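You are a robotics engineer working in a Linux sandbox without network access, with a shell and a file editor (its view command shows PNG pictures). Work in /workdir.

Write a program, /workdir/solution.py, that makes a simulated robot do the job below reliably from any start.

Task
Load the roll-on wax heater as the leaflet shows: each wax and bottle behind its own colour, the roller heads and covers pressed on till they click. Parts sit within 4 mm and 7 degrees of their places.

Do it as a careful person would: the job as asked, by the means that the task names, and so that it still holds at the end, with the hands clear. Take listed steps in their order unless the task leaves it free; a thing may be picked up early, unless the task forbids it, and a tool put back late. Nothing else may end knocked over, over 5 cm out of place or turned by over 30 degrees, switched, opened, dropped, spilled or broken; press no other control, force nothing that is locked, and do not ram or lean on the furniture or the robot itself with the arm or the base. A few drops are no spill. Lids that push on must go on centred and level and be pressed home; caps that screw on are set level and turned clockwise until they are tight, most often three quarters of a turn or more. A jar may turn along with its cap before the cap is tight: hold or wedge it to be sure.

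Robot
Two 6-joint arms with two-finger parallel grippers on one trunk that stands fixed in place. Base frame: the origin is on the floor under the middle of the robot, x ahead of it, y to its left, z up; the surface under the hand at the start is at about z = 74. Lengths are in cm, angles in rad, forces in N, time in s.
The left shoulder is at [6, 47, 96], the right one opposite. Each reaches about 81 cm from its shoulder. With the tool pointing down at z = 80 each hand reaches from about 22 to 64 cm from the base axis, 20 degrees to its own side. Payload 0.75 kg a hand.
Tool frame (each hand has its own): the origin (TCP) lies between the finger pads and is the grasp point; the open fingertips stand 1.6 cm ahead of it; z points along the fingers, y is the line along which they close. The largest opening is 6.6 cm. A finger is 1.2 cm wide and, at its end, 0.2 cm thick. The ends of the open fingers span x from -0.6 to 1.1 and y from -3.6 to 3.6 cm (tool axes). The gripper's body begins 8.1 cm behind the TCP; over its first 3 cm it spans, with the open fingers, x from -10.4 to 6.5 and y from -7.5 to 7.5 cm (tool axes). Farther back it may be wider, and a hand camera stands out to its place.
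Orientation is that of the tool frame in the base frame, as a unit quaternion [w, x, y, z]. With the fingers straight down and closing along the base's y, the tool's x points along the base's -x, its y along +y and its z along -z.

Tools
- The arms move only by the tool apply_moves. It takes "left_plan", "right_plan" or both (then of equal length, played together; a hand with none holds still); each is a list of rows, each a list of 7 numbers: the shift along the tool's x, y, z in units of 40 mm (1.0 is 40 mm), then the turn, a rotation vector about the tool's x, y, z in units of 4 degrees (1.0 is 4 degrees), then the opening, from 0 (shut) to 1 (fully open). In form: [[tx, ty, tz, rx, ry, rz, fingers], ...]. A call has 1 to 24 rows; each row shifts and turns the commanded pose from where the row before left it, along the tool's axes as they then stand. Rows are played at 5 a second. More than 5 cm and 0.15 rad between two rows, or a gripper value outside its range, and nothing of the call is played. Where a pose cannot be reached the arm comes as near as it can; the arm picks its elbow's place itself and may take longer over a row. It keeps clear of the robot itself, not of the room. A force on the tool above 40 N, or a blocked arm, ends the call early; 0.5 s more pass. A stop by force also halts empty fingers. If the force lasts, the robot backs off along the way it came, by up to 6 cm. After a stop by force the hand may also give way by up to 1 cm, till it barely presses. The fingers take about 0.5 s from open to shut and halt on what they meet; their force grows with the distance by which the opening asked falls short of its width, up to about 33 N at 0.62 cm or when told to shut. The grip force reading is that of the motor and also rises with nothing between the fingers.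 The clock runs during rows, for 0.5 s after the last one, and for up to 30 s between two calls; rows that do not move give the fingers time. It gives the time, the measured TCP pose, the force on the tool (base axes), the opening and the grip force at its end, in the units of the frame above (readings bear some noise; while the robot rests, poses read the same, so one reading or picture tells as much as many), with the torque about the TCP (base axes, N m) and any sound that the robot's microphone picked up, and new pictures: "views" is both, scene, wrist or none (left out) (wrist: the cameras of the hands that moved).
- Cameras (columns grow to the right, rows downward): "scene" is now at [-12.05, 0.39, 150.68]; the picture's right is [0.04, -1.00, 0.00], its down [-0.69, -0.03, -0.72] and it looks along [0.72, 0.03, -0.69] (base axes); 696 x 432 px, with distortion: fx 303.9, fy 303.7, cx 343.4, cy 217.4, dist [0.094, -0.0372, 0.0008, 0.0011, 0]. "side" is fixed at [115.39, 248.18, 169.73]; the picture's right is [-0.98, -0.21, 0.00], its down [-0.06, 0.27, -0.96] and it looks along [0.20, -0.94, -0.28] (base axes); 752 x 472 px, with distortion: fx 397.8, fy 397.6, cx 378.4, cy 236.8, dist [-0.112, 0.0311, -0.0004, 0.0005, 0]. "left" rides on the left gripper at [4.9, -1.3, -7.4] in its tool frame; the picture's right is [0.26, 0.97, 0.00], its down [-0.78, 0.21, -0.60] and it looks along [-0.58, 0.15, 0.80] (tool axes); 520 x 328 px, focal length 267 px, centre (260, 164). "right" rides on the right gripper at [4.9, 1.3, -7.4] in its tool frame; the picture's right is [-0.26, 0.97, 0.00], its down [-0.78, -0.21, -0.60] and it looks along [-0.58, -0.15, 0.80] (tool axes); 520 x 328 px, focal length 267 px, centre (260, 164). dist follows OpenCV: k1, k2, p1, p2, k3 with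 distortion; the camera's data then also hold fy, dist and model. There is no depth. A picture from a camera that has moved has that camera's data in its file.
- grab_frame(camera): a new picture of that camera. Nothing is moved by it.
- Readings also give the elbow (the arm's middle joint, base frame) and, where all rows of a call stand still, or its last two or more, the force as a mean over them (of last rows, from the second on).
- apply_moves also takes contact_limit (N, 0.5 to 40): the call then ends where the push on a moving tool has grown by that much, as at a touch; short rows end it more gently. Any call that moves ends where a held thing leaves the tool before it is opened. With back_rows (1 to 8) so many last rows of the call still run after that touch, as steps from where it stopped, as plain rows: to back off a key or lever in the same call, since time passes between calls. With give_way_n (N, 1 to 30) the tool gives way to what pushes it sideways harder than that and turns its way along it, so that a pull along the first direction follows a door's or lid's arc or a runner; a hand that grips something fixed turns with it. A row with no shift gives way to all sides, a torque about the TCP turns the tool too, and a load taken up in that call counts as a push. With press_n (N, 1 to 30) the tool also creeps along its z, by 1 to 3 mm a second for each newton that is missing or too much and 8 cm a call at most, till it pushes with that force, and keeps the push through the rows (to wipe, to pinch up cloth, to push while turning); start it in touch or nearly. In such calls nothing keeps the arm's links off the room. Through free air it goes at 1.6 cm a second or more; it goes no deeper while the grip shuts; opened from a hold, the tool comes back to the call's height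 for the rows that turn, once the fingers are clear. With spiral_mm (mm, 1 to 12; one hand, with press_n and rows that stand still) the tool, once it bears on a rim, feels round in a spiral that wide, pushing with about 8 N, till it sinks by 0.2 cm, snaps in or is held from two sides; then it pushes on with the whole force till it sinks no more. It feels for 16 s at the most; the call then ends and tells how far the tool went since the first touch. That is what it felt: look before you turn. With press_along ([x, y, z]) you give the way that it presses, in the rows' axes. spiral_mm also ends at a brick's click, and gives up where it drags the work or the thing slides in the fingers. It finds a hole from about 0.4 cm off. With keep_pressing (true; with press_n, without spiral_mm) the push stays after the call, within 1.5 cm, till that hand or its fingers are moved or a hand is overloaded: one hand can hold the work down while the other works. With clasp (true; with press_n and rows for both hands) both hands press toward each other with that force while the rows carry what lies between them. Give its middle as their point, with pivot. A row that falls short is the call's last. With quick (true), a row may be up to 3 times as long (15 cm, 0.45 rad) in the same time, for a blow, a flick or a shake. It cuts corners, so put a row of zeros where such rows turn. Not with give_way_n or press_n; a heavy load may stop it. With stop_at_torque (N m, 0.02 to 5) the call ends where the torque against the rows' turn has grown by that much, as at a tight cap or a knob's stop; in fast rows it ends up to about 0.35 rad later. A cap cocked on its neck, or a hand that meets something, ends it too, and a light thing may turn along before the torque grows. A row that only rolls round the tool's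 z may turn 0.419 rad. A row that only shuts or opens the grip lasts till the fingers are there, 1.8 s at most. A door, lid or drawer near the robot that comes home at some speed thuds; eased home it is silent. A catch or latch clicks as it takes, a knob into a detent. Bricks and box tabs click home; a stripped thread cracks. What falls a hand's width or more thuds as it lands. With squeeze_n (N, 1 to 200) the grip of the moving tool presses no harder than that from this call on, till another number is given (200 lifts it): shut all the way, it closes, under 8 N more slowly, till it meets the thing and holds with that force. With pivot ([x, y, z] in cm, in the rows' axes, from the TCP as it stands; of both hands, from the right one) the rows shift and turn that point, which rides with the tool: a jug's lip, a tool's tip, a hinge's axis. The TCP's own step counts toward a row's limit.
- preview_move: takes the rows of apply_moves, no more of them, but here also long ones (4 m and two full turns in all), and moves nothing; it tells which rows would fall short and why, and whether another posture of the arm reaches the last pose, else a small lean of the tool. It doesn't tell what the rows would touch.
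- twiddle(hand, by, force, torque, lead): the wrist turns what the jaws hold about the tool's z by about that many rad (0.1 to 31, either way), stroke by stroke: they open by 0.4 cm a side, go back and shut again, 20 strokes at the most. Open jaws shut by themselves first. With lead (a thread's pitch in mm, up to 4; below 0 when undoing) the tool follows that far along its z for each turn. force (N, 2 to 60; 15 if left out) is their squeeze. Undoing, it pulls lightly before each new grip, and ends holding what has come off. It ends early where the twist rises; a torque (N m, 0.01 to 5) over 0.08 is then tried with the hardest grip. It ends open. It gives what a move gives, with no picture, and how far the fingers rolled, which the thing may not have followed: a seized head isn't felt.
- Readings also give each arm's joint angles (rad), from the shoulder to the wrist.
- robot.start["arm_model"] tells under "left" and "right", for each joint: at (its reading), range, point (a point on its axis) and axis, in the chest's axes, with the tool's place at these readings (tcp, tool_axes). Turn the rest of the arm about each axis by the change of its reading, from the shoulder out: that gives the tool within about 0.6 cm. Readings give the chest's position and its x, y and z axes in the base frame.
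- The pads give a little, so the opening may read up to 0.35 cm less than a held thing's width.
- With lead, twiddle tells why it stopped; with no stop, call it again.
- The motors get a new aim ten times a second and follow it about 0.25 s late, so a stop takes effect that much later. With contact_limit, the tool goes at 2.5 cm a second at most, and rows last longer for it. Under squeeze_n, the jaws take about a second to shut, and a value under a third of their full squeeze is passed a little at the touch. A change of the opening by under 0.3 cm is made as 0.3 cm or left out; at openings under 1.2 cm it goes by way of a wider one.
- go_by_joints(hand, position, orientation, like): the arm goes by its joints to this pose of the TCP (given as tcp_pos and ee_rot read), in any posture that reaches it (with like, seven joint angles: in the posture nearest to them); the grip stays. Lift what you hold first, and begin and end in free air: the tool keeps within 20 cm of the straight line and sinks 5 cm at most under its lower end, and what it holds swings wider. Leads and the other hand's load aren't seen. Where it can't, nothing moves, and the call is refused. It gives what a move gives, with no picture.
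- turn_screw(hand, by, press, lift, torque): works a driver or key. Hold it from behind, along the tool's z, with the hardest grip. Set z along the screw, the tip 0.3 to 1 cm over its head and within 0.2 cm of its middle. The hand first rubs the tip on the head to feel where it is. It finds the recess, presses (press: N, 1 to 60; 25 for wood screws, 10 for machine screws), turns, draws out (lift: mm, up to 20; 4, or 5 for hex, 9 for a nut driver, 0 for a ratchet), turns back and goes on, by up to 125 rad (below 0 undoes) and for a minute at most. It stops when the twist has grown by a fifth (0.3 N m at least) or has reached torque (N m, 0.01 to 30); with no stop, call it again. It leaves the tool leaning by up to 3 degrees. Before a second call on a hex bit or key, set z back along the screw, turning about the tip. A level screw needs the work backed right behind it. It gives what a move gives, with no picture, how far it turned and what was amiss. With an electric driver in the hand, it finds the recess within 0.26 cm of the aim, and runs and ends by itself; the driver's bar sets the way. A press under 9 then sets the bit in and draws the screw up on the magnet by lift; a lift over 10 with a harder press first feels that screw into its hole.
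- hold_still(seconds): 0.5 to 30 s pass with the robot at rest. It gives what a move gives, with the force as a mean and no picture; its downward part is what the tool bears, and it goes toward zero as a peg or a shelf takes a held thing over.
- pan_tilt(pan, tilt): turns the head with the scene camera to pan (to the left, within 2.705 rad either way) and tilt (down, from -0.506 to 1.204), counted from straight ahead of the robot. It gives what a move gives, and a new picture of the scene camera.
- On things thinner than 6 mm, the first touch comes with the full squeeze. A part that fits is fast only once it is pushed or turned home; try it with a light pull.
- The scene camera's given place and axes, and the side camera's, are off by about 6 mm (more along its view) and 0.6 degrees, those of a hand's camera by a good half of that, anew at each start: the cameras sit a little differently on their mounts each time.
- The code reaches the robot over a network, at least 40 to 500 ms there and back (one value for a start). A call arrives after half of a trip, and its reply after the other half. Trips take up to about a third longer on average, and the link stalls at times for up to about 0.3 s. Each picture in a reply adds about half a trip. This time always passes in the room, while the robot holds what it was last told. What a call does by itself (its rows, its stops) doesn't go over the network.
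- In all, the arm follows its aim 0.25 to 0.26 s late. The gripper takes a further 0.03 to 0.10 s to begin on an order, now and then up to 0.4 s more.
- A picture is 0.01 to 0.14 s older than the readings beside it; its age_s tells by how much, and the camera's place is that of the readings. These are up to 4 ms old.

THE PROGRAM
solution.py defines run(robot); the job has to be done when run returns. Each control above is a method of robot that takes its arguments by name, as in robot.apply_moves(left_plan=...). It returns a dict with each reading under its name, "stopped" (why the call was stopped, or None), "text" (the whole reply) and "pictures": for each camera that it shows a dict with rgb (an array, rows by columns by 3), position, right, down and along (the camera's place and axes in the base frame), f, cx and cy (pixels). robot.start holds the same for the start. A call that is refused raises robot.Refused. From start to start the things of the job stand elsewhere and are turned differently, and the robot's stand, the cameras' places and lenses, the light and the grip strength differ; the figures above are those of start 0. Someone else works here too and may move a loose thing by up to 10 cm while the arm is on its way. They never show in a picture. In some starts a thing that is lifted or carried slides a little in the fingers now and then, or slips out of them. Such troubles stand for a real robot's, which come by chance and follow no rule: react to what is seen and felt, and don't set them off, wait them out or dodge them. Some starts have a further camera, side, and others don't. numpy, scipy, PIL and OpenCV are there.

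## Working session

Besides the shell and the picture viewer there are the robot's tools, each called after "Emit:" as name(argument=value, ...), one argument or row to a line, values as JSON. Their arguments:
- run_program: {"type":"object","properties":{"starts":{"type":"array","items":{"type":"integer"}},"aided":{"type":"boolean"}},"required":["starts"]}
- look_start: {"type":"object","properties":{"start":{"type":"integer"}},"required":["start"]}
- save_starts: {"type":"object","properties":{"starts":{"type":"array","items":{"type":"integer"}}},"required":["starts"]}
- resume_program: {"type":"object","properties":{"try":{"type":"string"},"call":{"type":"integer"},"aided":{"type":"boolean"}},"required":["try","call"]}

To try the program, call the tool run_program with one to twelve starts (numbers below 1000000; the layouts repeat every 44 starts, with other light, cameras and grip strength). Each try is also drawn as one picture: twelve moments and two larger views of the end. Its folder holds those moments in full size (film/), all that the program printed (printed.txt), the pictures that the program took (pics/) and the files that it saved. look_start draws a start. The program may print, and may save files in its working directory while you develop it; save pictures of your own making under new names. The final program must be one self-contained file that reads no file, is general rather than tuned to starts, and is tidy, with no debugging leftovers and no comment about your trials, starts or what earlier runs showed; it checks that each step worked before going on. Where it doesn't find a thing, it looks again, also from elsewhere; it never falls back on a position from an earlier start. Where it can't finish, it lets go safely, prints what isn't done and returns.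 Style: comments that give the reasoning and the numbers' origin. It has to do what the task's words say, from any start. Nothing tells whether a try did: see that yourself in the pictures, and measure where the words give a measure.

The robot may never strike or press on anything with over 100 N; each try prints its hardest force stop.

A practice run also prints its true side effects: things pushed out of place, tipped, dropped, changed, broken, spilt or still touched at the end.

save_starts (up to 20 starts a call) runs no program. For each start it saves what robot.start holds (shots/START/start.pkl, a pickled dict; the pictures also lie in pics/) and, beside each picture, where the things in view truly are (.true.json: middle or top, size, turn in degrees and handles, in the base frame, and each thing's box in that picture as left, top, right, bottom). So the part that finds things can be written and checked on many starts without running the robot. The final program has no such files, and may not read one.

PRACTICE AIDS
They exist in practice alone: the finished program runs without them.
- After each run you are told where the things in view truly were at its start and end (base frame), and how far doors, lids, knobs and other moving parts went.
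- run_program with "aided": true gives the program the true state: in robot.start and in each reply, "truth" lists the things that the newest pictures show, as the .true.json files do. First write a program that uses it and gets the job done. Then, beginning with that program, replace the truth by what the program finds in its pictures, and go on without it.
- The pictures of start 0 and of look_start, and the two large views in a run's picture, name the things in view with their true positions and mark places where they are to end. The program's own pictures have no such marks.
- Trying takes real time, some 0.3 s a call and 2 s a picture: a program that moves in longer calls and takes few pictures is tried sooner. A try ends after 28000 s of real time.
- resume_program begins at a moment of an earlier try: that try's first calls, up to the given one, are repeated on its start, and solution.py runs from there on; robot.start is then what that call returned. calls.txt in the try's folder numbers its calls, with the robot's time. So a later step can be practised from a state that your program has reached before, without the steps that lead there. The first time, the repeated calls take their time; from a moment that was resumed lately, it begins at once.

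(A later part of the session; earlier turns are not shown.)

Emit:
run_program(
  starts=[1,3,5,8,11,14,20,30,32,34],
  aided=true,
)

```text
start 1: the program ran to its end; ended at 28 s after 11 calls; force stops 0; side effects: none; picture: runs/008_start1/film.png
truly, at the start (base frame, cm): wax heater dock middle [49.6, -5.2, 75.7], turned 80.0 degrees; wax hand piece middle [49.7, 32.1, 78.7], turned -96.0 degrees; honey wax cartridge middle [58.0, -44.0, 79.7], turned -85.0 degrees; wax hand piece middle [56.6, 31.9, 78.7], turned -93.0 degrees; rose wax cartridge middle [64.9, -44.0, 79.7], turned -89.0 degrees; wax hand piece middle [63.5, 31.7, 78.7], turned -90.0 degrees; aloe wax cartridge middle [51.1, -44.0, 79.7], turned -93.0 degrees; wax cleanser bottle middle [42.8, 32.6, 79.2], turned -102.0 degrees; wax oil bottle middle [44.2, -44.3, 79.2], turned -80.0 degrees; roller head middle [44.2, -33.3, 75.8], turned -95.0 degrees; heater cover middle [42.5, 21.6, 77.4], turned -88.0 degrees; roller head middle [51.1, -33.3, 75.8], turned -89.0 degrees; heater cover middle [49.4, 21.4, 77.4], turned -93.0 degrees; roller head middle [58.0, -33.3, 75.8], turned -83.0 degrees; heater cover middle [56.3, 21.2, 77.4], turned -98.0 degrees; wax tray middle [54.5, -38.5, 74.6], turned -90.0 degrees
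truly, at the end (base frame, cm): wax heater dock middle [49.6, -5.2, 75.7], turned 80.0 degrees; wax hand piece middle [49.7, 32.1, 78.7], turned -96.0 degrees; honey wax cartridge middle [58.0, -44.0, 79.7], turned -85.0 degrees; wax hand piece middle [56.6, 31.9, 78.7], turned -93.0 degrees; rose wax cartridge middle [64.9, -44.0, 79.7], turned -89.0 degrees; wax hand piece middle [63.5, 31.7, 78.7], turned -90.0 degrees; aloe wax cartridge middle [51.1, -44.0, 79.7], turned -93.0 degrees; wax cleanser bottle middle [42.8, 32.6, 79.2], turned -102.0 degrees; wax oil bottle middle [44.2, -44.3, 79.2], turned -80.0 degrees; roller head middle [44.2, -33.3, 75.8], turned -95.0 degrees; heater cover middle [42.5, 21.6, 77.4], turned -88.0 degrees; roller head middle [51.1, -33.3, 75.8], turned -89.0 degrees; heater cover middle [49.4, 21.4, 77.4], turned -93.0 degrees; roller head middle [58.0, -33.3, 75.8], turned -83.0 degrees; heater cover middle [56.3, 21.2, 77.4], turned -98.0 degrees; wax tray middle [54.5, -38.5, 74.6], turned -90.0 degrees
[ 5.03 -1.22 -7.11] 0.8247282092536876
[ 4.85  0.98 -7.5 ] 0.8359960360881444
[-40.67  53.52  27.71  -8.57 107.65 -42.64] [42.93 11.54 99.23]
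[-29.2   41.61  49.61  -6.41 100.07 -29.93] [45.43 22.46 98.76]
[-14.57  30.02  67.96  -3.78  94.32 -14.57] [45.12 35.48 98.84]
[ 2.14 27.4  71.86 -0.41 93.51  2.39] [45.25 48.33 98.84]
[ 44.89  54.8   26.07   8.64 107.62  46.89] [40.56 -8.53 98.85]
[ 34.63  49.24  37.07   6.79 104.56  36.06] [ 45.29 -17.08  98.42]
[21.59 34.11 61.91  4.48 95.92 21.7 ] [ 45.28 -29.78  98.7 ]
[ 5.41 27.29 72.61  1.51 92.53  5.32] [ 45.05 -42.76  98.53]

start 3: the program ran to its end; ended at 26 s after 11 calls; force stops 0; side effects: none; picture: runs/008_start3/film.png
truly, at the start (base frame, cm): wax heater dock middle [48.7, -1.7, 75.7], turned 113.0 degrees; wax hand piece middle [48.7, 36.3, 78.7], turned -91.0 degrees; honey wax cartridge middle [58.0, -39.0, 79.7], turned -85.0 degrees; wax hand piece middle [55.6, 36.6, 78.7], turned -88.0 degrees; rose wax cartridge middle [64.9, -39.0, 79.7], turned -89.0 degrees; wax hand piece middle [62.5, 37.0, 78.7], turned -85.0 degrees; aloe wax cartridge middle [51.1, -39.0, 79.7], turned -93.0 degrees; wax cleanser bottle middle [41.8, 36.2, 79.2], turned -97.0 degrees; wax oil bottle middle [44.2, -39.3, 79.2], turned -80.0 degrees; roller head middle [44.2, -28.3, 75.8], turned -95.0 degrees; heater cover middle [42.4, 25.2, 77.4], turned -83.0 degrees; roller head middle [51.1, -28.3, 75.8], turned -89.0 degrees; heater cover middle [49.3, 25.6, 77.4], turned -88.0 degrees; roller head middle [58.0, -28.3, 75.8], turned -83.0 degrees; heater cover middle [56.2, 26.0, 77.4], turned -93.0 degrees; heater tray middle [52.4, 31.3, 74.6], turned -87.0 degrees
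truly, at the end (base frame, cm): wax heater dock middle [48.7, -1.7, 75.7], turned 113.0 degrees; wax hand piece middle [48.7, 36.3, 78.7], turned -91.0 degrees; honey wax cartridge middle [58.0, -39.0, 79.7], turned -85.0 degrees; wax hand piece middle [55.6, 36.6, 78.7], turned -88.0 degrees; rose wax cartridge middle [64.9, -39.0, 79.7], turned -89.0 degrees; wax hand piece middle [62.5, 37.0, 78.7], turned -85.0 degrees; aloe wax cartridge middle [51.1, -39.0, 79.7], turned -93.0 degrees; wax cleanser bottle middle [41.8, 36.2, 79.2], turned -97.0 degrees; wax oil bottle middle [44.2, -39.3, 79.2], turned -80.0 degrees; roller head middle [44.2, -28.3, 75.8], turned -95.0 degrees; heater cover middle [42.4, 25.2, 77.4], turned -83.0 degrees; roller head middle [51.1, -28.3, 75.8], turned -89.0 degrees; heater cover middle [49.3, 25.6, 77.4], turned -88.0 degrees; roller head middle [58.0, -28.3, 75.8], turned -83.0 degrees; heater cover middle [56.2, 26.0, 77.4], turned -93.0 degrees; heater tray middle [52.4, 31.3, 74.6], turned -87.0 degrees
[ 4.76 -1.22 -7.12] 0.6872710427075915
[ 4.98  1.15 -7.48] 0.6991524335857338
[-41.03  54.6   25.56  -8.46 108.69 -43.58] [42.93 11.17 99.29]
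[-29.46  41.47  49.39  -6.19 100.17 -30.2 ] [45.38 22.31 98.96]
[-14.73  29.82  67.78  -3.76  94.47 -14.74] [45.1  35.37 99.06]
[ 2.01 26.68 72.48 -0.36 93.38  2.02] [44.99 48.24 99.04]
[ 44.67  55.03  25.55   8.96 107.95  46.68] [40.65 -8.58 98.9 ]
[ 34.12  49.02  37.6    7.22 104.09  35.46] [ 45.45 -17.32  98.34]
[20.76 33.8  62.61  4.99 95.45 20.83] [ 45.33 -30.24  98.58]
[ 4.75 27.51 72.2   1.72 92.93  4.53] [ 45.13 -43.15  98.57]

start 5: the program ran to its end; ended at 29 s after 11 calls; force stops 0; side effects: none; picture: runs/008_start5/film.png
truly, at the start (base frame, cm): wax heater dock middle [53.7, -0.2, 75.7], turned -141.0 degrees; wax hand piece middle [55.2, 37.0, 78.7], turned -93.0 degrees; honey wax cartridge middle [61.8, -39.1, 79.7], turned -87.0 degrees; wax hand piece middle [62.1, 37.1, 78.7], turned -90.0 degrees; rose wax cartridge middle [68.7, -39.3, 79.7], turned -91.0 degrees; wax hand piece middle [69.0, 37.2, 78.7], turned -87.0 degrees; aloe wax cartridge middle [54.9, -38.8, 79.7], turned -95.0 degrees; wax cleanser bottle middle [48.3, 37.3, 79.2], turned -99.0 degrees; wax oil bottle middle [48.0, -38.9, 79.2], turned -82.0 degrees; roller head middle [48.4, -27.9, 75.8], turned -97.0 degrees; heater cover middle [48.4, 26.3, 77.4], turned -85.0 degrees; roller head middle [55.3, -28.1, 75.8], turned -91.0 degrees; heater cover middle [55.3, 26.3, 77.4], turned -90.0 degrees; roller head middle [62.2, -28.4, 75.8], turned -85.0 degrees; heater cover middle [62.2, 26.4, 77.4], turned -95.0 degrees
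truly, at the end (base frame, cm): wax heater dock middle [53.7, -0.2, 75.7], turned -141.0 degrees; wax hand piece middle [55.2, 37.0, 78.7], turned -93.0 degrees; honey wax cartridge middle [61.8, -39.1, 79.7], turned -87.0 degrees; wax hand piece middle [62.1, 37.1, 78.7], turned -90.0 degrees; rose wax cartridge middle [68.7, -39.3, 79.7], turned -91.0 degrees; wax hand piece middle [69.0, 37.2, 78.7], turned -87.0 degrees; aloe wax cartridge middle [54.9, -38.8, 79.7], turned -95.0 degrees; wax cleanser bottle middle [48.3, 37.3, 79.2], turned -99.0 degrees; wax oil bottle middle [48.0, -38.9, 79.2], turned -82.0 degrees; roller head middle [48.4, -27.9, 75.8], turned -97.0 degrees; heater cover middle [48.4, 26.3, 77.4], turned -85.0 degrees; roller head middle [55.3, -28.1, 75.8], turned -91.0 degrees; heater cover middle [55.3, 26.3, 77.4], turned -90.0 degrees; roller head middle [62.2, -28.4, 75.8], turned -85.0 degrees; heater cover middle [62.2, 26.4, 77.4], turned -95.0 degrees
[ 5.16 -1.05 -7.26] 0.7155208434445449
[ 4.89  1.06 -7.15] 0.8021661862932361
[-41.2   54.66  27.86  -6.78 107.43 -42.79] [43.07 11.56 98.06]
[-29.65  42.7   49.04  -4.76  99.97 -30.22] [45.77 22.49 98.08]
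[-15.19  31.02  67.05  -2.14  94.2  -15.23] [45.6  35.48 98.5 ]
[ 1.41 27.64 71.91  1.08 92.72  1.12] [45.52 48.35 98.61]
[ 44.69  56.14  23.11   9.07 109.55  47.3 ] [40.73 -8.48 99.14]
[ 34.13  49.21  36.56   7.41 104.95  35.6 ] [ 45.46 -17.25  98.74]
[21.18 33.47 62.58  4.84 95.5  21.27] [ 45.23 -30.    98.86]
[ 4.75 27.67 71.29  1.95 93.44  4.77] [ 45.37 -43.05  98.93]

start 8: the program ran to its end; ended at 28 s after 11 calls; force stops 0; side effects: none; picture: runs/008_start8/film.png
truly, at the start (base frame, cm): wax heater dock middle [53.2, -0.3, 75.7], turned -132.0 degrees; wax hand piece middle [48.7, 36.0, 78.7], turned -88.0 degrees; honey wax cartridge middle [58.0, -39.0, 79.7], turned -85.0 degrees; wax hand piece middle [55.6, 36.7, 78.7], turned -85.0 degrees; rose wax cartridge middle [64.9, -39.0, 79.7], turned -89.0 degrees; wax hand piece middle [62.4, 37.5, 78.7], turned -82.0 degrees; aloe wax cartridge middle [51.1, -39.0, 79.7], turned -93.0 degrees; wax cleanser bottle middle [41.8, 35.5, 79.2], turned -94.0 degrees; wax oil bottle middle [44.2, -39.3, 79.2], turned -80.0 degrees; roller head middle [44.2, -28.3, 75.8], turned -95.0 degrees; heater cover middle [43.0, 24.6, 77.4], turned -80.0 degrees; roller head middle [51.1, -28.3, 75.8], turned -89.0 degrees; heater cover middle [49.9, 25.4, 77.4], turned -85.0 degrees; roller head middle [58.0, -28.3, 75.8], turned -83.0 degrees; heater cover middle [56.7, 26.1, 77.4], turned -90.0 degrees; heater tray middle [52.6, 31.2, 74.6], turned -84.0 degrees
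truly, at the end (base frame, cm): wax heater dock middle [53.2, -0.3, 75.7], turned -132.0 degrees; wax hand piece middle [48.7, 36.0, 78.7], turned -88.0 degrees; honey wax cartridge middle [58.0, -39.0, 79.7], turned -85.0 degrees; wax hand piece middle [55.6, 36.7, 78.7], turned -85.0 degrees; rose wax cartridge middle [64.9, -39.0, 79.7], turned -89.0 degrees; wax hand piece middle [62.4, 37.5, 78.7], turned -82.0 degrees; aloe wax cartridge middle [51.1, -39.0, 79.7], turned -93.0 degrees; wax cleanser bottle middle [41.8, 35.5, 79.2], turned -94.0 degrees; wax oil bottle middle [44.2, -39.3, 79.2], turned -80.0 degrees; roller head middle [44.2, -28.3, 75.8], turned -95.0 degrees; heater cover middle [43.0, 24.6, 77.4], turned -80.0 degrees; roller head middle [51.1, -28.3, 75.8], turned -89.0 degrees; heater cover middle [49.9, 25.4, 77.4], turned -85.0 degrees; roller head middle [58.0, -28.3, 75.8], turned -83.0 degrees; heater cover middle [56.7, 26.1, 77.4], turned -90.0 degrees
[ 5.12 -1.09 -7.81] 0.8021494131778579
[ 4.8   1.05 -7.26] 0.7800820976473617
[-41.14  55.65  25.1   -8.16 108.36 -43.21] [43.13 10.97 98.55]
[-29.33  42.14  50.04  -6.3   98.9  -29.94] [45.61 22.24 98.05]
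[-14.83  30.97  67.26  -3.55  93.9  -14.7 ] [45.54 35.24 98.44]
[ 1.84 27.46 72.82 -0.5  92.15  1.99] [45.3  48.08 98.28]
[ 45.09  55.55  23.88   9.11 109.32  47.57] [40.32 -8.34 99.29]
[ 34.44  48.99  36.69   7.27 104.73  35.88] [ 45.32 -17.07  98.83]
[21.03 33.47 62.55  4.9  95.76 21.13] [ 45.17 -30.13  98.88]
[ 5.18 27.15 72.17  1.93 93.19  5.08] [ 45.   -42.8   98.86]

start 11: the program ran to its end; ended at 30 s after 11 calls; force stops 0; side effects: none; picture: runs/008_start11/film.png
truly, at the start (base frame, cm): wax heater dock middle [56.2, 6.8, 75.7], turned -30.0 degrees; wax hand piece middle [56.1, 46.7, 78.7], turned -94.0 degrees; honey wax cartridge middle [63.0, -29.0, 79.7], turned -85.0 degrees; wax hand piece middle [63.0, 46.7, 78.7], turned -91.0 degrees; rose wax cartridge middle [69.9, -29.0, 79.7], turned -89.0 degrees; wax hand piece middle [69.9, 46.7, 78.7], turned -88.0 degrees; aloe wax cartridge middle [56.1, -29.0, 79.7], turned -93.0 degrees; wax cleanser bottle middle [49.2, 47.0, 79.2], turned -100.0 degrees; wax oil bottle middle [49.2, -29.3, 79.2], turned -80.0 degrees; roller head middle [49.2, -18.3, 75.8], turned -95.0 degrees; heater cover middle [49.2, 36.0, 77.4], turned -86.0 degrees; roller head middle [56.1, -18.3, 75.8], turned -89.0 degrees; heater cover middle [56.1, 36.0, 77.4], turned -91.0 degrees; roller head middle [63.0, -18.3, 75.8], turned -83.0 degrees; heater cover middle [63.0, 36.0, 77.4], turned -96.0 degrees; wax tray middle [59.5, -23.5, 74.6], turned -90.0 degrees
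truly, at the end (base frame, cm): wax heater dock middle [56.2, 6.8, 75.7], turned -30.0 degrees; wax hand piece middle [56.1, 46.7, 78.7], turned -94.0 degrees; honey wax cartridge middle [63.0, -29.0, 79.7], turned -85.0 degrees; wax hand piece middle [63.0, 46.7, 78.7], turned -91.0 degrees; rose wax cartridge middle [69.9, -29.0, 79.7], turned -89.0 degrees; wax hand piece middle [69.9, 46.7, 78.7], turned -88.0 degrees; aloe wax cartridge middle [56.1, -29.0, 79.7], turned -93.0 degrees; wax cleanser bottle middle [49.2, 47.0, 79.2], turned -100.0 degrees; wax oil bottle middle [49.2, -29.3, 79.2], turned -80.0 degrees; roller head middle [49.2, -18.3, 75.8], turned -95.0 degrees; heater cover middle [49.2, 36.0, 77.4], turned -86.0 degrees; roller head middle [56.1, -18.3, 75.8], turned -89.0 degrees; heater cover middle [56.1, 36.0, 77.4], turned -91.0 degrees; roller head middle [63.0, -18.3, 75.8], turned -83.0 degrees; heater cover middle [63.0, 36.0, 77.4], turned -96.0 degrees
[ 4.76 -0.78 -7.43] 0.570289285672447
[ 4.56  0.92 -7.48] 0.8037120881574872
[-41.94  53.63  29.98  -7.1  106.37 -43.12] [42.31 11.19 97.95]
[-30.26  42.12  50.53  -5.19  99.09 -30.79] [45.18 22.08 97.83]
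[-15.85  30.41  68.13  -2.55  93.86 -15.74] [45.05 35.   98.44]
[ 0.87 26.94 72.86  0.87 92.71  0.82] [45.07 47.91 98.67]
[ 44.98  54.04  26.83   8.9  107.35  47.14] [40.32 -8.51 99.17]
[ 34.83  48.17  38.43   7.18 103.57  36.24] [ 44.99 -16.9   98.66]
[21.31 32.89 63.56  4.96 95.06 21.25] [ 44.9  -29.96  98.81]
[ 5.03 26.74 73.14  2.11 92.61  4.78] [ 44.77 -42.84  98.67]

start 14: the program ran to its end; ended at 27 s after 11 calls; force stops 0; side effects: none; picture: runs/008_start14/film.png
truly, at the start (base frame, cm): wax heater dock middle [54.3, 14.2, 75.7], turned -99.0 degrees; wax hand piece middle [51.1, 51.7, 78.7], turned -94.0 degrees; honey wax cartridge middle [58.0, -24.0, 79.7], turned -85.0 degrees; wax hand piece middle [58.0, 51.7, 78.7], turned -91.0 degrees; rose wax cartridge middle [64.9, -24.0, 79.7], turned -89.0 degrees; wax hand piece middle [64.9, 51.7, 78.7], turned -88.0 degrees; aloe wax cartridge middle [51.1, -24.0, 79.7], turned -93.0 degrees; wax cleanser bottle middle [44.2, 52.0, 79.2], turned -100.0 degrees; wax oil bottle middle [44.2, -24.3, 79.2], turned -80.0 degrees; roller head middle [44.2, -13.3, 75.8], turned -95.0 degrees; heater cover middle [44.2, 41.0, 77.4], turned -86.0 degrees; roller head middle [51.1, -13.3, 75.8], turned -89.0 degrees; heater cover middle [51.1, 41.0, 77.4], turned -91.0 degrees; roller head middle [58.0, -13.3, 75.8], turned -83.0 degrees; heater cover middle [58.0, 41.0, 77.4], turned -96.0 degrees; wax tray middle [54.5, -18.5, 74.6], turned -90.0 degrees
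truly, at the end (base frame, cm): wax heater dock middle [54.3, 14.2, 75.7], turned -99.0 degrees; wax hand piece middle [51.1, 51.7, 78.7], turned -94.0 degrees; honey wax cartridge middle [58.0, -24.0, 79.7], turned -85.0 degrees; wax hand piece middle [58.0, 51.7, 78.7], turned -91.0 degrees; rose wax cartridge middle [64.9, -24.0, 79.7], turned -89.0 degrees; wax hand piece middle [64.9, 51.7, 78.7], turned -88.0 degrees; aloe wax cartridge middle [51.1, -24.0, 79.7], turned -93.0 degrees; wax cleanser bottle middle [44.2, 52.0, 79.2], turned -100.0 degrees; wax oil bottle middle [44.2, -24.3, 79.2], turned -80.0 degrees; roller head middle [44.2, -13.3, 75.8], turned -95.0 degrees; heater cover middle [44.2, 41.0, 77.4], turned -86.0 degrees; roller head middle [51.1, -13.3, 75.8], turned -89.0 degrees; heater cover middle [51.1, 41.0, 77.4], turned -91.0 degrees; roller head middle [58.0, -13.3, 75.8], turned -83.0 degrees; heater cover middle [58.0, 41.0, 77.4], turned -96.0 degrees; heater tray middle [54.5, 46.5, 74.6], turned -90.0 degrees
[ 5.01 -0.9  -7.37] 0.6825784541695081
[ 5.03  1.   -7.58] 0.7704901325813452
[-41.13  54.15  26.81  -8.3  108.   -43.08] [42.8  11.22 99.06]
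[-29.97  42.19  49.02  -5.82  99.9  -30.53] [45.43 21.96 98.49]
[-15.32  30.68  67.3   -3.32  94.2  -15.21] [45.32 35.04 98.61]
[ 1.43 27.2  72.48 -0.38 92.74  1.46] [45.23 47.86 98.62]
[ 44.71  55.06  25.83   9.11 107.29  46.8 ] [40.69 -8.39 98.7 ]
[ 34.32  49.12  37.27   7.58 103.93  35.72] [ 45.41 -16.98  98.4 ]
[21.18 33.84 62.59  4.91 94.97 21.24] [ 45.38 -29.9   98.51]
[ 4.94 27.37 72.69  2.09 92.1   4.91] [ 45.18 -42.87  98.38]

start 20: the program ran to its end; ended at 27 s after 11 calls; force stops 0; side effects: none; picture: runs/008_start20/film.png
truly, at the start (base frame, cm): wax heater dock middle [51.5, -7.5, 75.7], turned 160.0 degrees; wax hand piece middle [48.7, 31.7, 78.7], turned -93.0 degrees; honey wax cartridge middle [55.3, -43.6, 79.7], turned -93.0 degrees; wax hand piece middle [55.6, 31.8, 78.7], turned -90.0 degrees; rose wax cartridge middle [62.1, -44.6, 79.7], turned -97.0 degrees; wax hand piece middle [62.5, 31.9, 78.7], turned -87.0 degrees; aloe wax cartridge middle [48.5, -42.7, 79.7], turned -101.0 degrees; wax cleanser bottle middle [41.7, 31.9, 79.2], turned -99.0 degrees; wax oil bottle middle [41.6, -42.1, 79.2], turned -88.0 degrees; roller head middle [43.1, -31.2, 75.8], turned -103.0 degrees; heater cover middle [41.9, 20.9, 77.4], turned -85.0 degrees; roller head middle [49.9, -32.1, 75.8], turned -97.0 degrees; heater cover middle [48.8, 21.0, 77.4], turned -90.0 degrees; roller head middle [56.8, -33.0, 75.8], turned -91.0 degrees; heater cover middle [55.7, 21.1, 77.4], turned -95.0 degrees; heater tray middle [52.1, 26.5, 74.6], turned -89.0 degrees
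truly, at the end (base frame, cm): wax heater dock middle [51.5, -7.5, 75.7], turned 160.0 degrees; wax hand piece middle [48.7, 31.7, 78.7], turned -93.0 degrees; honey wax cartridge middle [55.3, -43.6, 79.7], turned -93.0 degrees; wax hand piece middle [55.6, 31.8, 78.7], turned -90.0 degrees; rose wax cartridge middle [62.1, -44.6, 79.7], turned -97.0 degrees; wax hand piece middle [62.5, 31.9, 78.7], turned -87.0 degrees; aloe wax cartridge middle [48.5, -42.7, 79.7], turned -101.0 degrees; wax cleanser bottle middle [41.7, 31.9, 79.2], turned -99.0 degrees; wax oil bottle middle [41.6, -42.1, 79.2], turned -88.0 degrees; roller head middle [43.1, -31.2, 75.8], turned -103.0 degrees; heater cover middle [41.9, 20.9, 77.4], turned -85.0 degrees; roller head middle [49.9, -32.1, 75.8], turned -97.0 degrees; heater cover middle [48.8, 21.0, 77.4], turned -90.0 degrees; roller head middle [56.8, -33.0, 75.8], turned -91.0 degrees; heater cover middle [55.7, 21.1, 77.4], turned -95.0 degrees; wax tray middle [52.6, -37.7, 74.6], turned -98.0 degrees
[ 4.97 -0.88 -7.91] 0.5445028588904698
[ 4.83  1.23 -7.4 ] 0.7278813502154162
[-41.16  55.52  25.7   -8.64 108.07 -43.29] [42.98 10.89 98.36]
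[-29.87  41.88  50.27  -6.41  98.88 -30.48] [45.3  21.89 98.13]
[-15.53  30.32  68.81  -3.93  92.54 -15.3 ] [45.17 34.7  98.09]
[ 1.58 26.91 73.9  -0.47 91.49  1.5 ] [45.05 47.91 98.09]
[ 44.63  54.08  27.62   8.91 106.99  46.59] [40.51 -8.78 98.73]
[ 34.42  48.98  37.74   7.07 104.09  35.61] [ 45.31 -17.18  98.29]
[21.09 33.8  62.54  4.82 95.58 20.95] [ 45.26 -30.07  98.6 ]
[ 4.79 27.42 71.82  1.64 93.41  4.82] [ 45.15 -43.15  98.82]

start 30: the program ran to its end; ended at 28 s after 11 calls; force stops 0; side effects: none; picture: runs/008_start30/film.png
truly, at the start (base frame, cm): wax heater dock middle [53.3, 0.8, 75.7], turned -140.0 degrees; wax hand piece middle [56.1, 36.7, 78.7], turned -94.0 degrees; honey wax cartridge middle [57.2, -38.7, 79.7], turned -94.0 degrees; wax hand piece middle [63.0, 36.7, 78.7], turned -91.0 degrees; rose wax cartridge middle [64.0, -39.8, 79.7], turned -98.0 degrees; wax hand piece middle [69.9, 36.7, 78.7], turned -88.0 degrees; aloe wax cartridge middle [50.4, -37.6, 79.7], turned -102.0 degrees; wax cleanser bottle middle [49.2, 37.0, 79.2], turned -100.0 degrees; wax oil bottle middle [43.5, -36.8, 79.2], turned -89.0 degrees; roller head middle [45.3, -25.9, 75.8], turned -104.0 degrees; heater cover middle [49.2, 26.0, 77.4], turned -86.0 degrees; roller head middle [52.1, -27.0, 75.8], turned -98.0 degrees; heater cover middle [56.1, 26.0, 77.4], turned -91.0 degrees; roller head middle [58.9, -28.1, 75.8], turned -92.0 degrees; heater cover middle [63.0, 26.0, 77.4], turned -96.0 degrees; wax tray middle [54.6, -32.7, 74.6], turned -99.0 degrees
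truly, at the end (base frame, cm): wax heater dock middle [53.3, 0.8, 75.7], turned -140.0 degrees; wax hand piece middle [56.1, 36.7, 78.7], turned -94.0 degrees; honey wax cartridge middle [57.2, -38.7, 79.7], turned -94.0 degrees; wax hand piece middle [63.0, 36.7, 78.7], turned -91.0 degrees; rose wax cartridge middle [64.0, -39.8, 79.7], turned -98.0 degrees; wax hand piece middle [69.9, 36.7, 78.7], turned -88.0 degrees; aloe wax cartridge middle [50.4, -37.6, 79.7], turned -102.0 degrees; wax cleanser bottle middle [49.2, 37.0, 79.2], turned -100.0 degrees; wax oil bottle middle [43.5, -36.8, 79.2], turned -89.0 degrees; roller head middle [45.3, -25.9, 75.8], turned -104.0 degrees; heater cover middle [49.2, 26.0, 77.4], turned -86.0 degrees; roller head middle [52.1, -27.0, 75.8], turned -98.0 degrees; heater cover middle [56.1, 26.0, 77.4], turned -91.0 degrees; roller head middle [58.9, -28.1, 75.8], turned -92.0 degrees; heater cover middle [63.0, 26.0, 77.4], turned -96.0 degrees
[ 4.71 -0.72 -7.35] 0.686161774001711
[ 4.58  0.89 -7.3 ] 0.7648901792176976
[-42.17  54.23  28.36  -7.21 107.33 -43.84] [42.28 10.92 98.21]
[-30.36  42.1   50.25  -5.11  99.44 -30.91] [45.16 22.03 97.98]
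[-15.96  30.24  68.4   -2.56  93.65 -15.97] [45.01 34.92 98.41]
[ 1.09 26.81 73.02  0.56 92.57  0.94] [45.07 47.94 98.66]
[ 45.1   55.05  25.06   9.03 108.17  47.18] [40.4  -8.27 99.13]
[ 34.7   48.45  37.73   7.16 104.01  36.05] [ 45.15 -16.96  98.77]
[21.02 33.14 62.91  4.92 95.47 21.11] [ 45.14 -30.14  98.94]
[ 4.77 27.   72.33  2.06 93.07  4.65] [ 45.02 -43.03  98.89]

start 32: the program ran to its end; ended at 28 s after 11 calls; force stops 0; side effects: none; picture: runs/008_start32/film.png
truly, at the start (base frame, cm): wax heater dock middle [50.4, 10.6, 75.7], turned -163.0 degrees; wax hand piece middle [50.5, 51.5, 78.7], turned -89.0 degrees; honey wax cartridge middle [58.0, -24.0, 79.7], turned -85.0 degrees; wax hand piece middle [57.3, 52.1, 78.7], turned -86.0 degrees; rose wax cartridge middle [64.9, -24.0, 79.7], turned -89.0 degrees; wax hand piece middle [64.2, 52.7, 78.7], turned -83.0 degrees; aloe wax cartridge middle [51.1, -24.0, 79.7], turned -93.0 degrees; wax cleanser bottle middle [43.6, 51.2, 79.2], turned -95.0 degrees; wax oil bottle middle [44.2, -24.3, 79.2], turned -80.0 degrees; roller head middle [44.2, -13.3, 75.8], turned -95.0 degrees; heater cover middle [44.5, 40.3, 77.4], turned -81.0 degrees; roller head middle [51.1, -13.3, 75.8], turned -89.0 degrees; heater cover middle [51.4, 40.9, 77.4], turned -86.0 degrees; roller head middle [58.0, -13.3, 75.8], turned -83.0 degrees; heater cover middle [58.2, 41.4, 77.4], turned -91.0 degrees; heater tray middle [54.3, 46.6, 74.6], turned -85.0 degrees
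truly, at the end (base frame, cm): wax heater dock middle [50.4, 10.6, 75.7], turned -163.0 degrees; wax hand piece middle [50.5, 51.5, 78.7], turned -89.0 degrees; honey wax cartridge middle [58.0, -24.0, 79.7], turned -85.0 degrees; wax hand piece middle [57.3, 52.1, 78.7], turned -86.0 degrees; rose wax cartridge middle [64.9, -24.0, 79.7], turned -89.0 degrees; wax hand piece middle [64.2, 52.7, 78.7], turned -83.0 degrees; aloe wax cartridge middle [51.1, -24.0, 79.7], turned -93.0 degrees; wax cleanser bottle middle [43.6, 51.2, 79.2], turned -95.0 degrees; wax oil bottle middle [44.2, -24.3, 79.2], turned -80.0 degrees; roller head middle [44.2, -13.3, 75.8], turned -95.0 degrees; heater cover middle [44.5, 40.3, 77.4], turned -81.0 degrees; roller head middle [51.1, -13.3, 75.8], turned -89.0 degrees; heater cover middle [51.4, 40.9, 77.4], turned -86.0 degrees; roller head middle [58.0, -13.3, 75.8], turned -83.0 degrees; heater cover middle [58.2, 41.4, 77.4], turned -91.0 degrees; heater tray middle [54.3, 46.6, 74.6], turned -85.0 degrees
[ 5.14 -1.14 -7.48] 0.7541934180491634
[ 5.02  1.08 -7.37] 0.8299520101225881
[-41.05  56.19  23.94  -7.88 109.06 -42.91] [43.32 11.05 98.62]
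[-29.49  42.05  49.34  -5.68  99.66 -30.25] [45.64 22.32 98.48]
[-14.99  30.73  67.27  -3.22  93.98 -15.1 ] [45.5  35.25 98.61]
[ 1.73 27.4  72.07 -0.2  92.82  1.74] [45.39 48.1  98.7 ]
[ 44.89  54.96  26.79   7.7  107.32  46.83] [40.73 -8.82 98.31]
[ 34.9   49.69  37.04   5.94 104.32  35.92] [ 45.41 -17.09  98.  ]
[21.34 34.02 62.43  3.54 95.49 21.31] [ 45.42 -30.3   98.48]
[ 5.2  28.02 71.14  0.78 93.23  5.16] [ 45.52 -43.15  98.72]

start 34: the program ran to its end; ended at 27 s after 11 calls; force stops 0; side effects: none; picture: runs/008_start34/film.png
truly, at the start (base frame, cm): wax heater dock middle [51.9, 17.1, 75.7], turned -42.0 degrees; wax hand piece middle [50.1, 51.6, 78.7], turned -94.0 degrees; honey wax cartridge middle [52.8, -23.7, 79.7], turned -88.0 degrees; wax hand piece middle [57.0, 51.6, 78.7], turned -91.0 degrees; rose wax cartridge middle [59.7, -24.0, 79.7], turned -92.0 degrees; wax hand piece middle [63.9, 51.7, 78.7], turned -88.0 degrees; aloe wax cartridge middle [45.9, -23.4, 79.7], turned -96.0 degrees; wax cleanser bottle middle [43.2, 51.9, 79.2], turned -100.0 degrees; wax oil bottle middle [39.0, -23.4, 79.2], turned -83.0 degrees; roller head middle [39.5, -12.4, 75.8], turned -98.0 degrees; heater cover middle [43.3, 40.9, 77.4], turned -86.0 degrees; roller head middle [46.4, -12.7, 75.8], turned -92.0 degrees; heater cover middle [50.2, 40.9, 77.4], turned -91.0 degrees; roller head middle [53.3, -13.0, 75.8], turned -86.0 degrees; heater cover middle [57.1, 40.9, 77.4], turned -96.0 degrees; wax tray middle [49.5, -18.1, 74.6], turned -93.0 degrees
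truly, at the end (base frame, cm): wax heater dock middle [51.9, 17.1, 75.7], turned -42.0 degrees; wax hand piece middle [50.1, 51.6, 78.7], turned -94.0 degrees; honey wax cartridge middle [52.8, -23.7, 79.7], turned -88.0 degrees; wax hand piece middle [57.0, 51.6, 78.7], turned -91.0 degrees; rose wax cartridge middle [59.7, -24.0, 79.7], turned -92.0 degrees; wax hand piece middle [63.9, 51.7, 78.7], turned -88.0 degrees; aloe wax cartridge middle [45.9, -23.4, 79.7], turned -96.0 degrees; wax cleanser bottle middle [43.2, 51.9, 79.2], turned -100.0 degrees; wax oil bottle middle [39.0, -23.4, 79.2], turned -83.0 degrees; roller head middle [39.5, -12.4, 75.8], turned -98.0 degrees; heater cover middle [43.3, 40.9, 77.4], turned -86.0 degrees; roller head middle [46.4, -12.7, 75.8], turned -92.0 degrees; heater cover middle [50.2, 40.9, 77.4], turned -91.0 degrees; roller head middle [53.3, -13.0, 75.8], turned -86.0 degrees; heater cover middle [57.1, 40.9, 77.4], turned -96.0 degrees; heater tray middle [53.5, 46.4, 74.6], turned -90.0 degrees
[ 4.78 -0.96 -7.21] 0.8274864611996144
[ 4.57  0.74 -6.87] 0.8026200601565548
[-41.5   52.83  29.5   -7.88 106.81 -43.29] [42.38 11.31 98.94]
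[-29.91  41.01  50.37  -5.56  99.35 -30.29] [45.21 22.24 98.82]
[-15.29  29.86  67.59  -3.16  94.18 -15.2 ] [45.2  35.14 99.1 ]
[ 1.71 26.61 72.22 -0.2  93.12  1.84] [45.18 48.1  99.2 ]
[ 45.12  52.97  27.82   9.35 107.15  47.38] [39.94 -8.51 99.7 ]
[ 34.43  48.72  36.44   7.63 105.14  35.88] [ 45.2  -17.02  99.24]
[21.35 33.42 62.24  5.46 96.14 21.37] [ 45.   -29.72  99.12]
[ 5.08 26.82 72.08  2.27 93.69  5.09] [ 44.85 -42.75  99.19]
```

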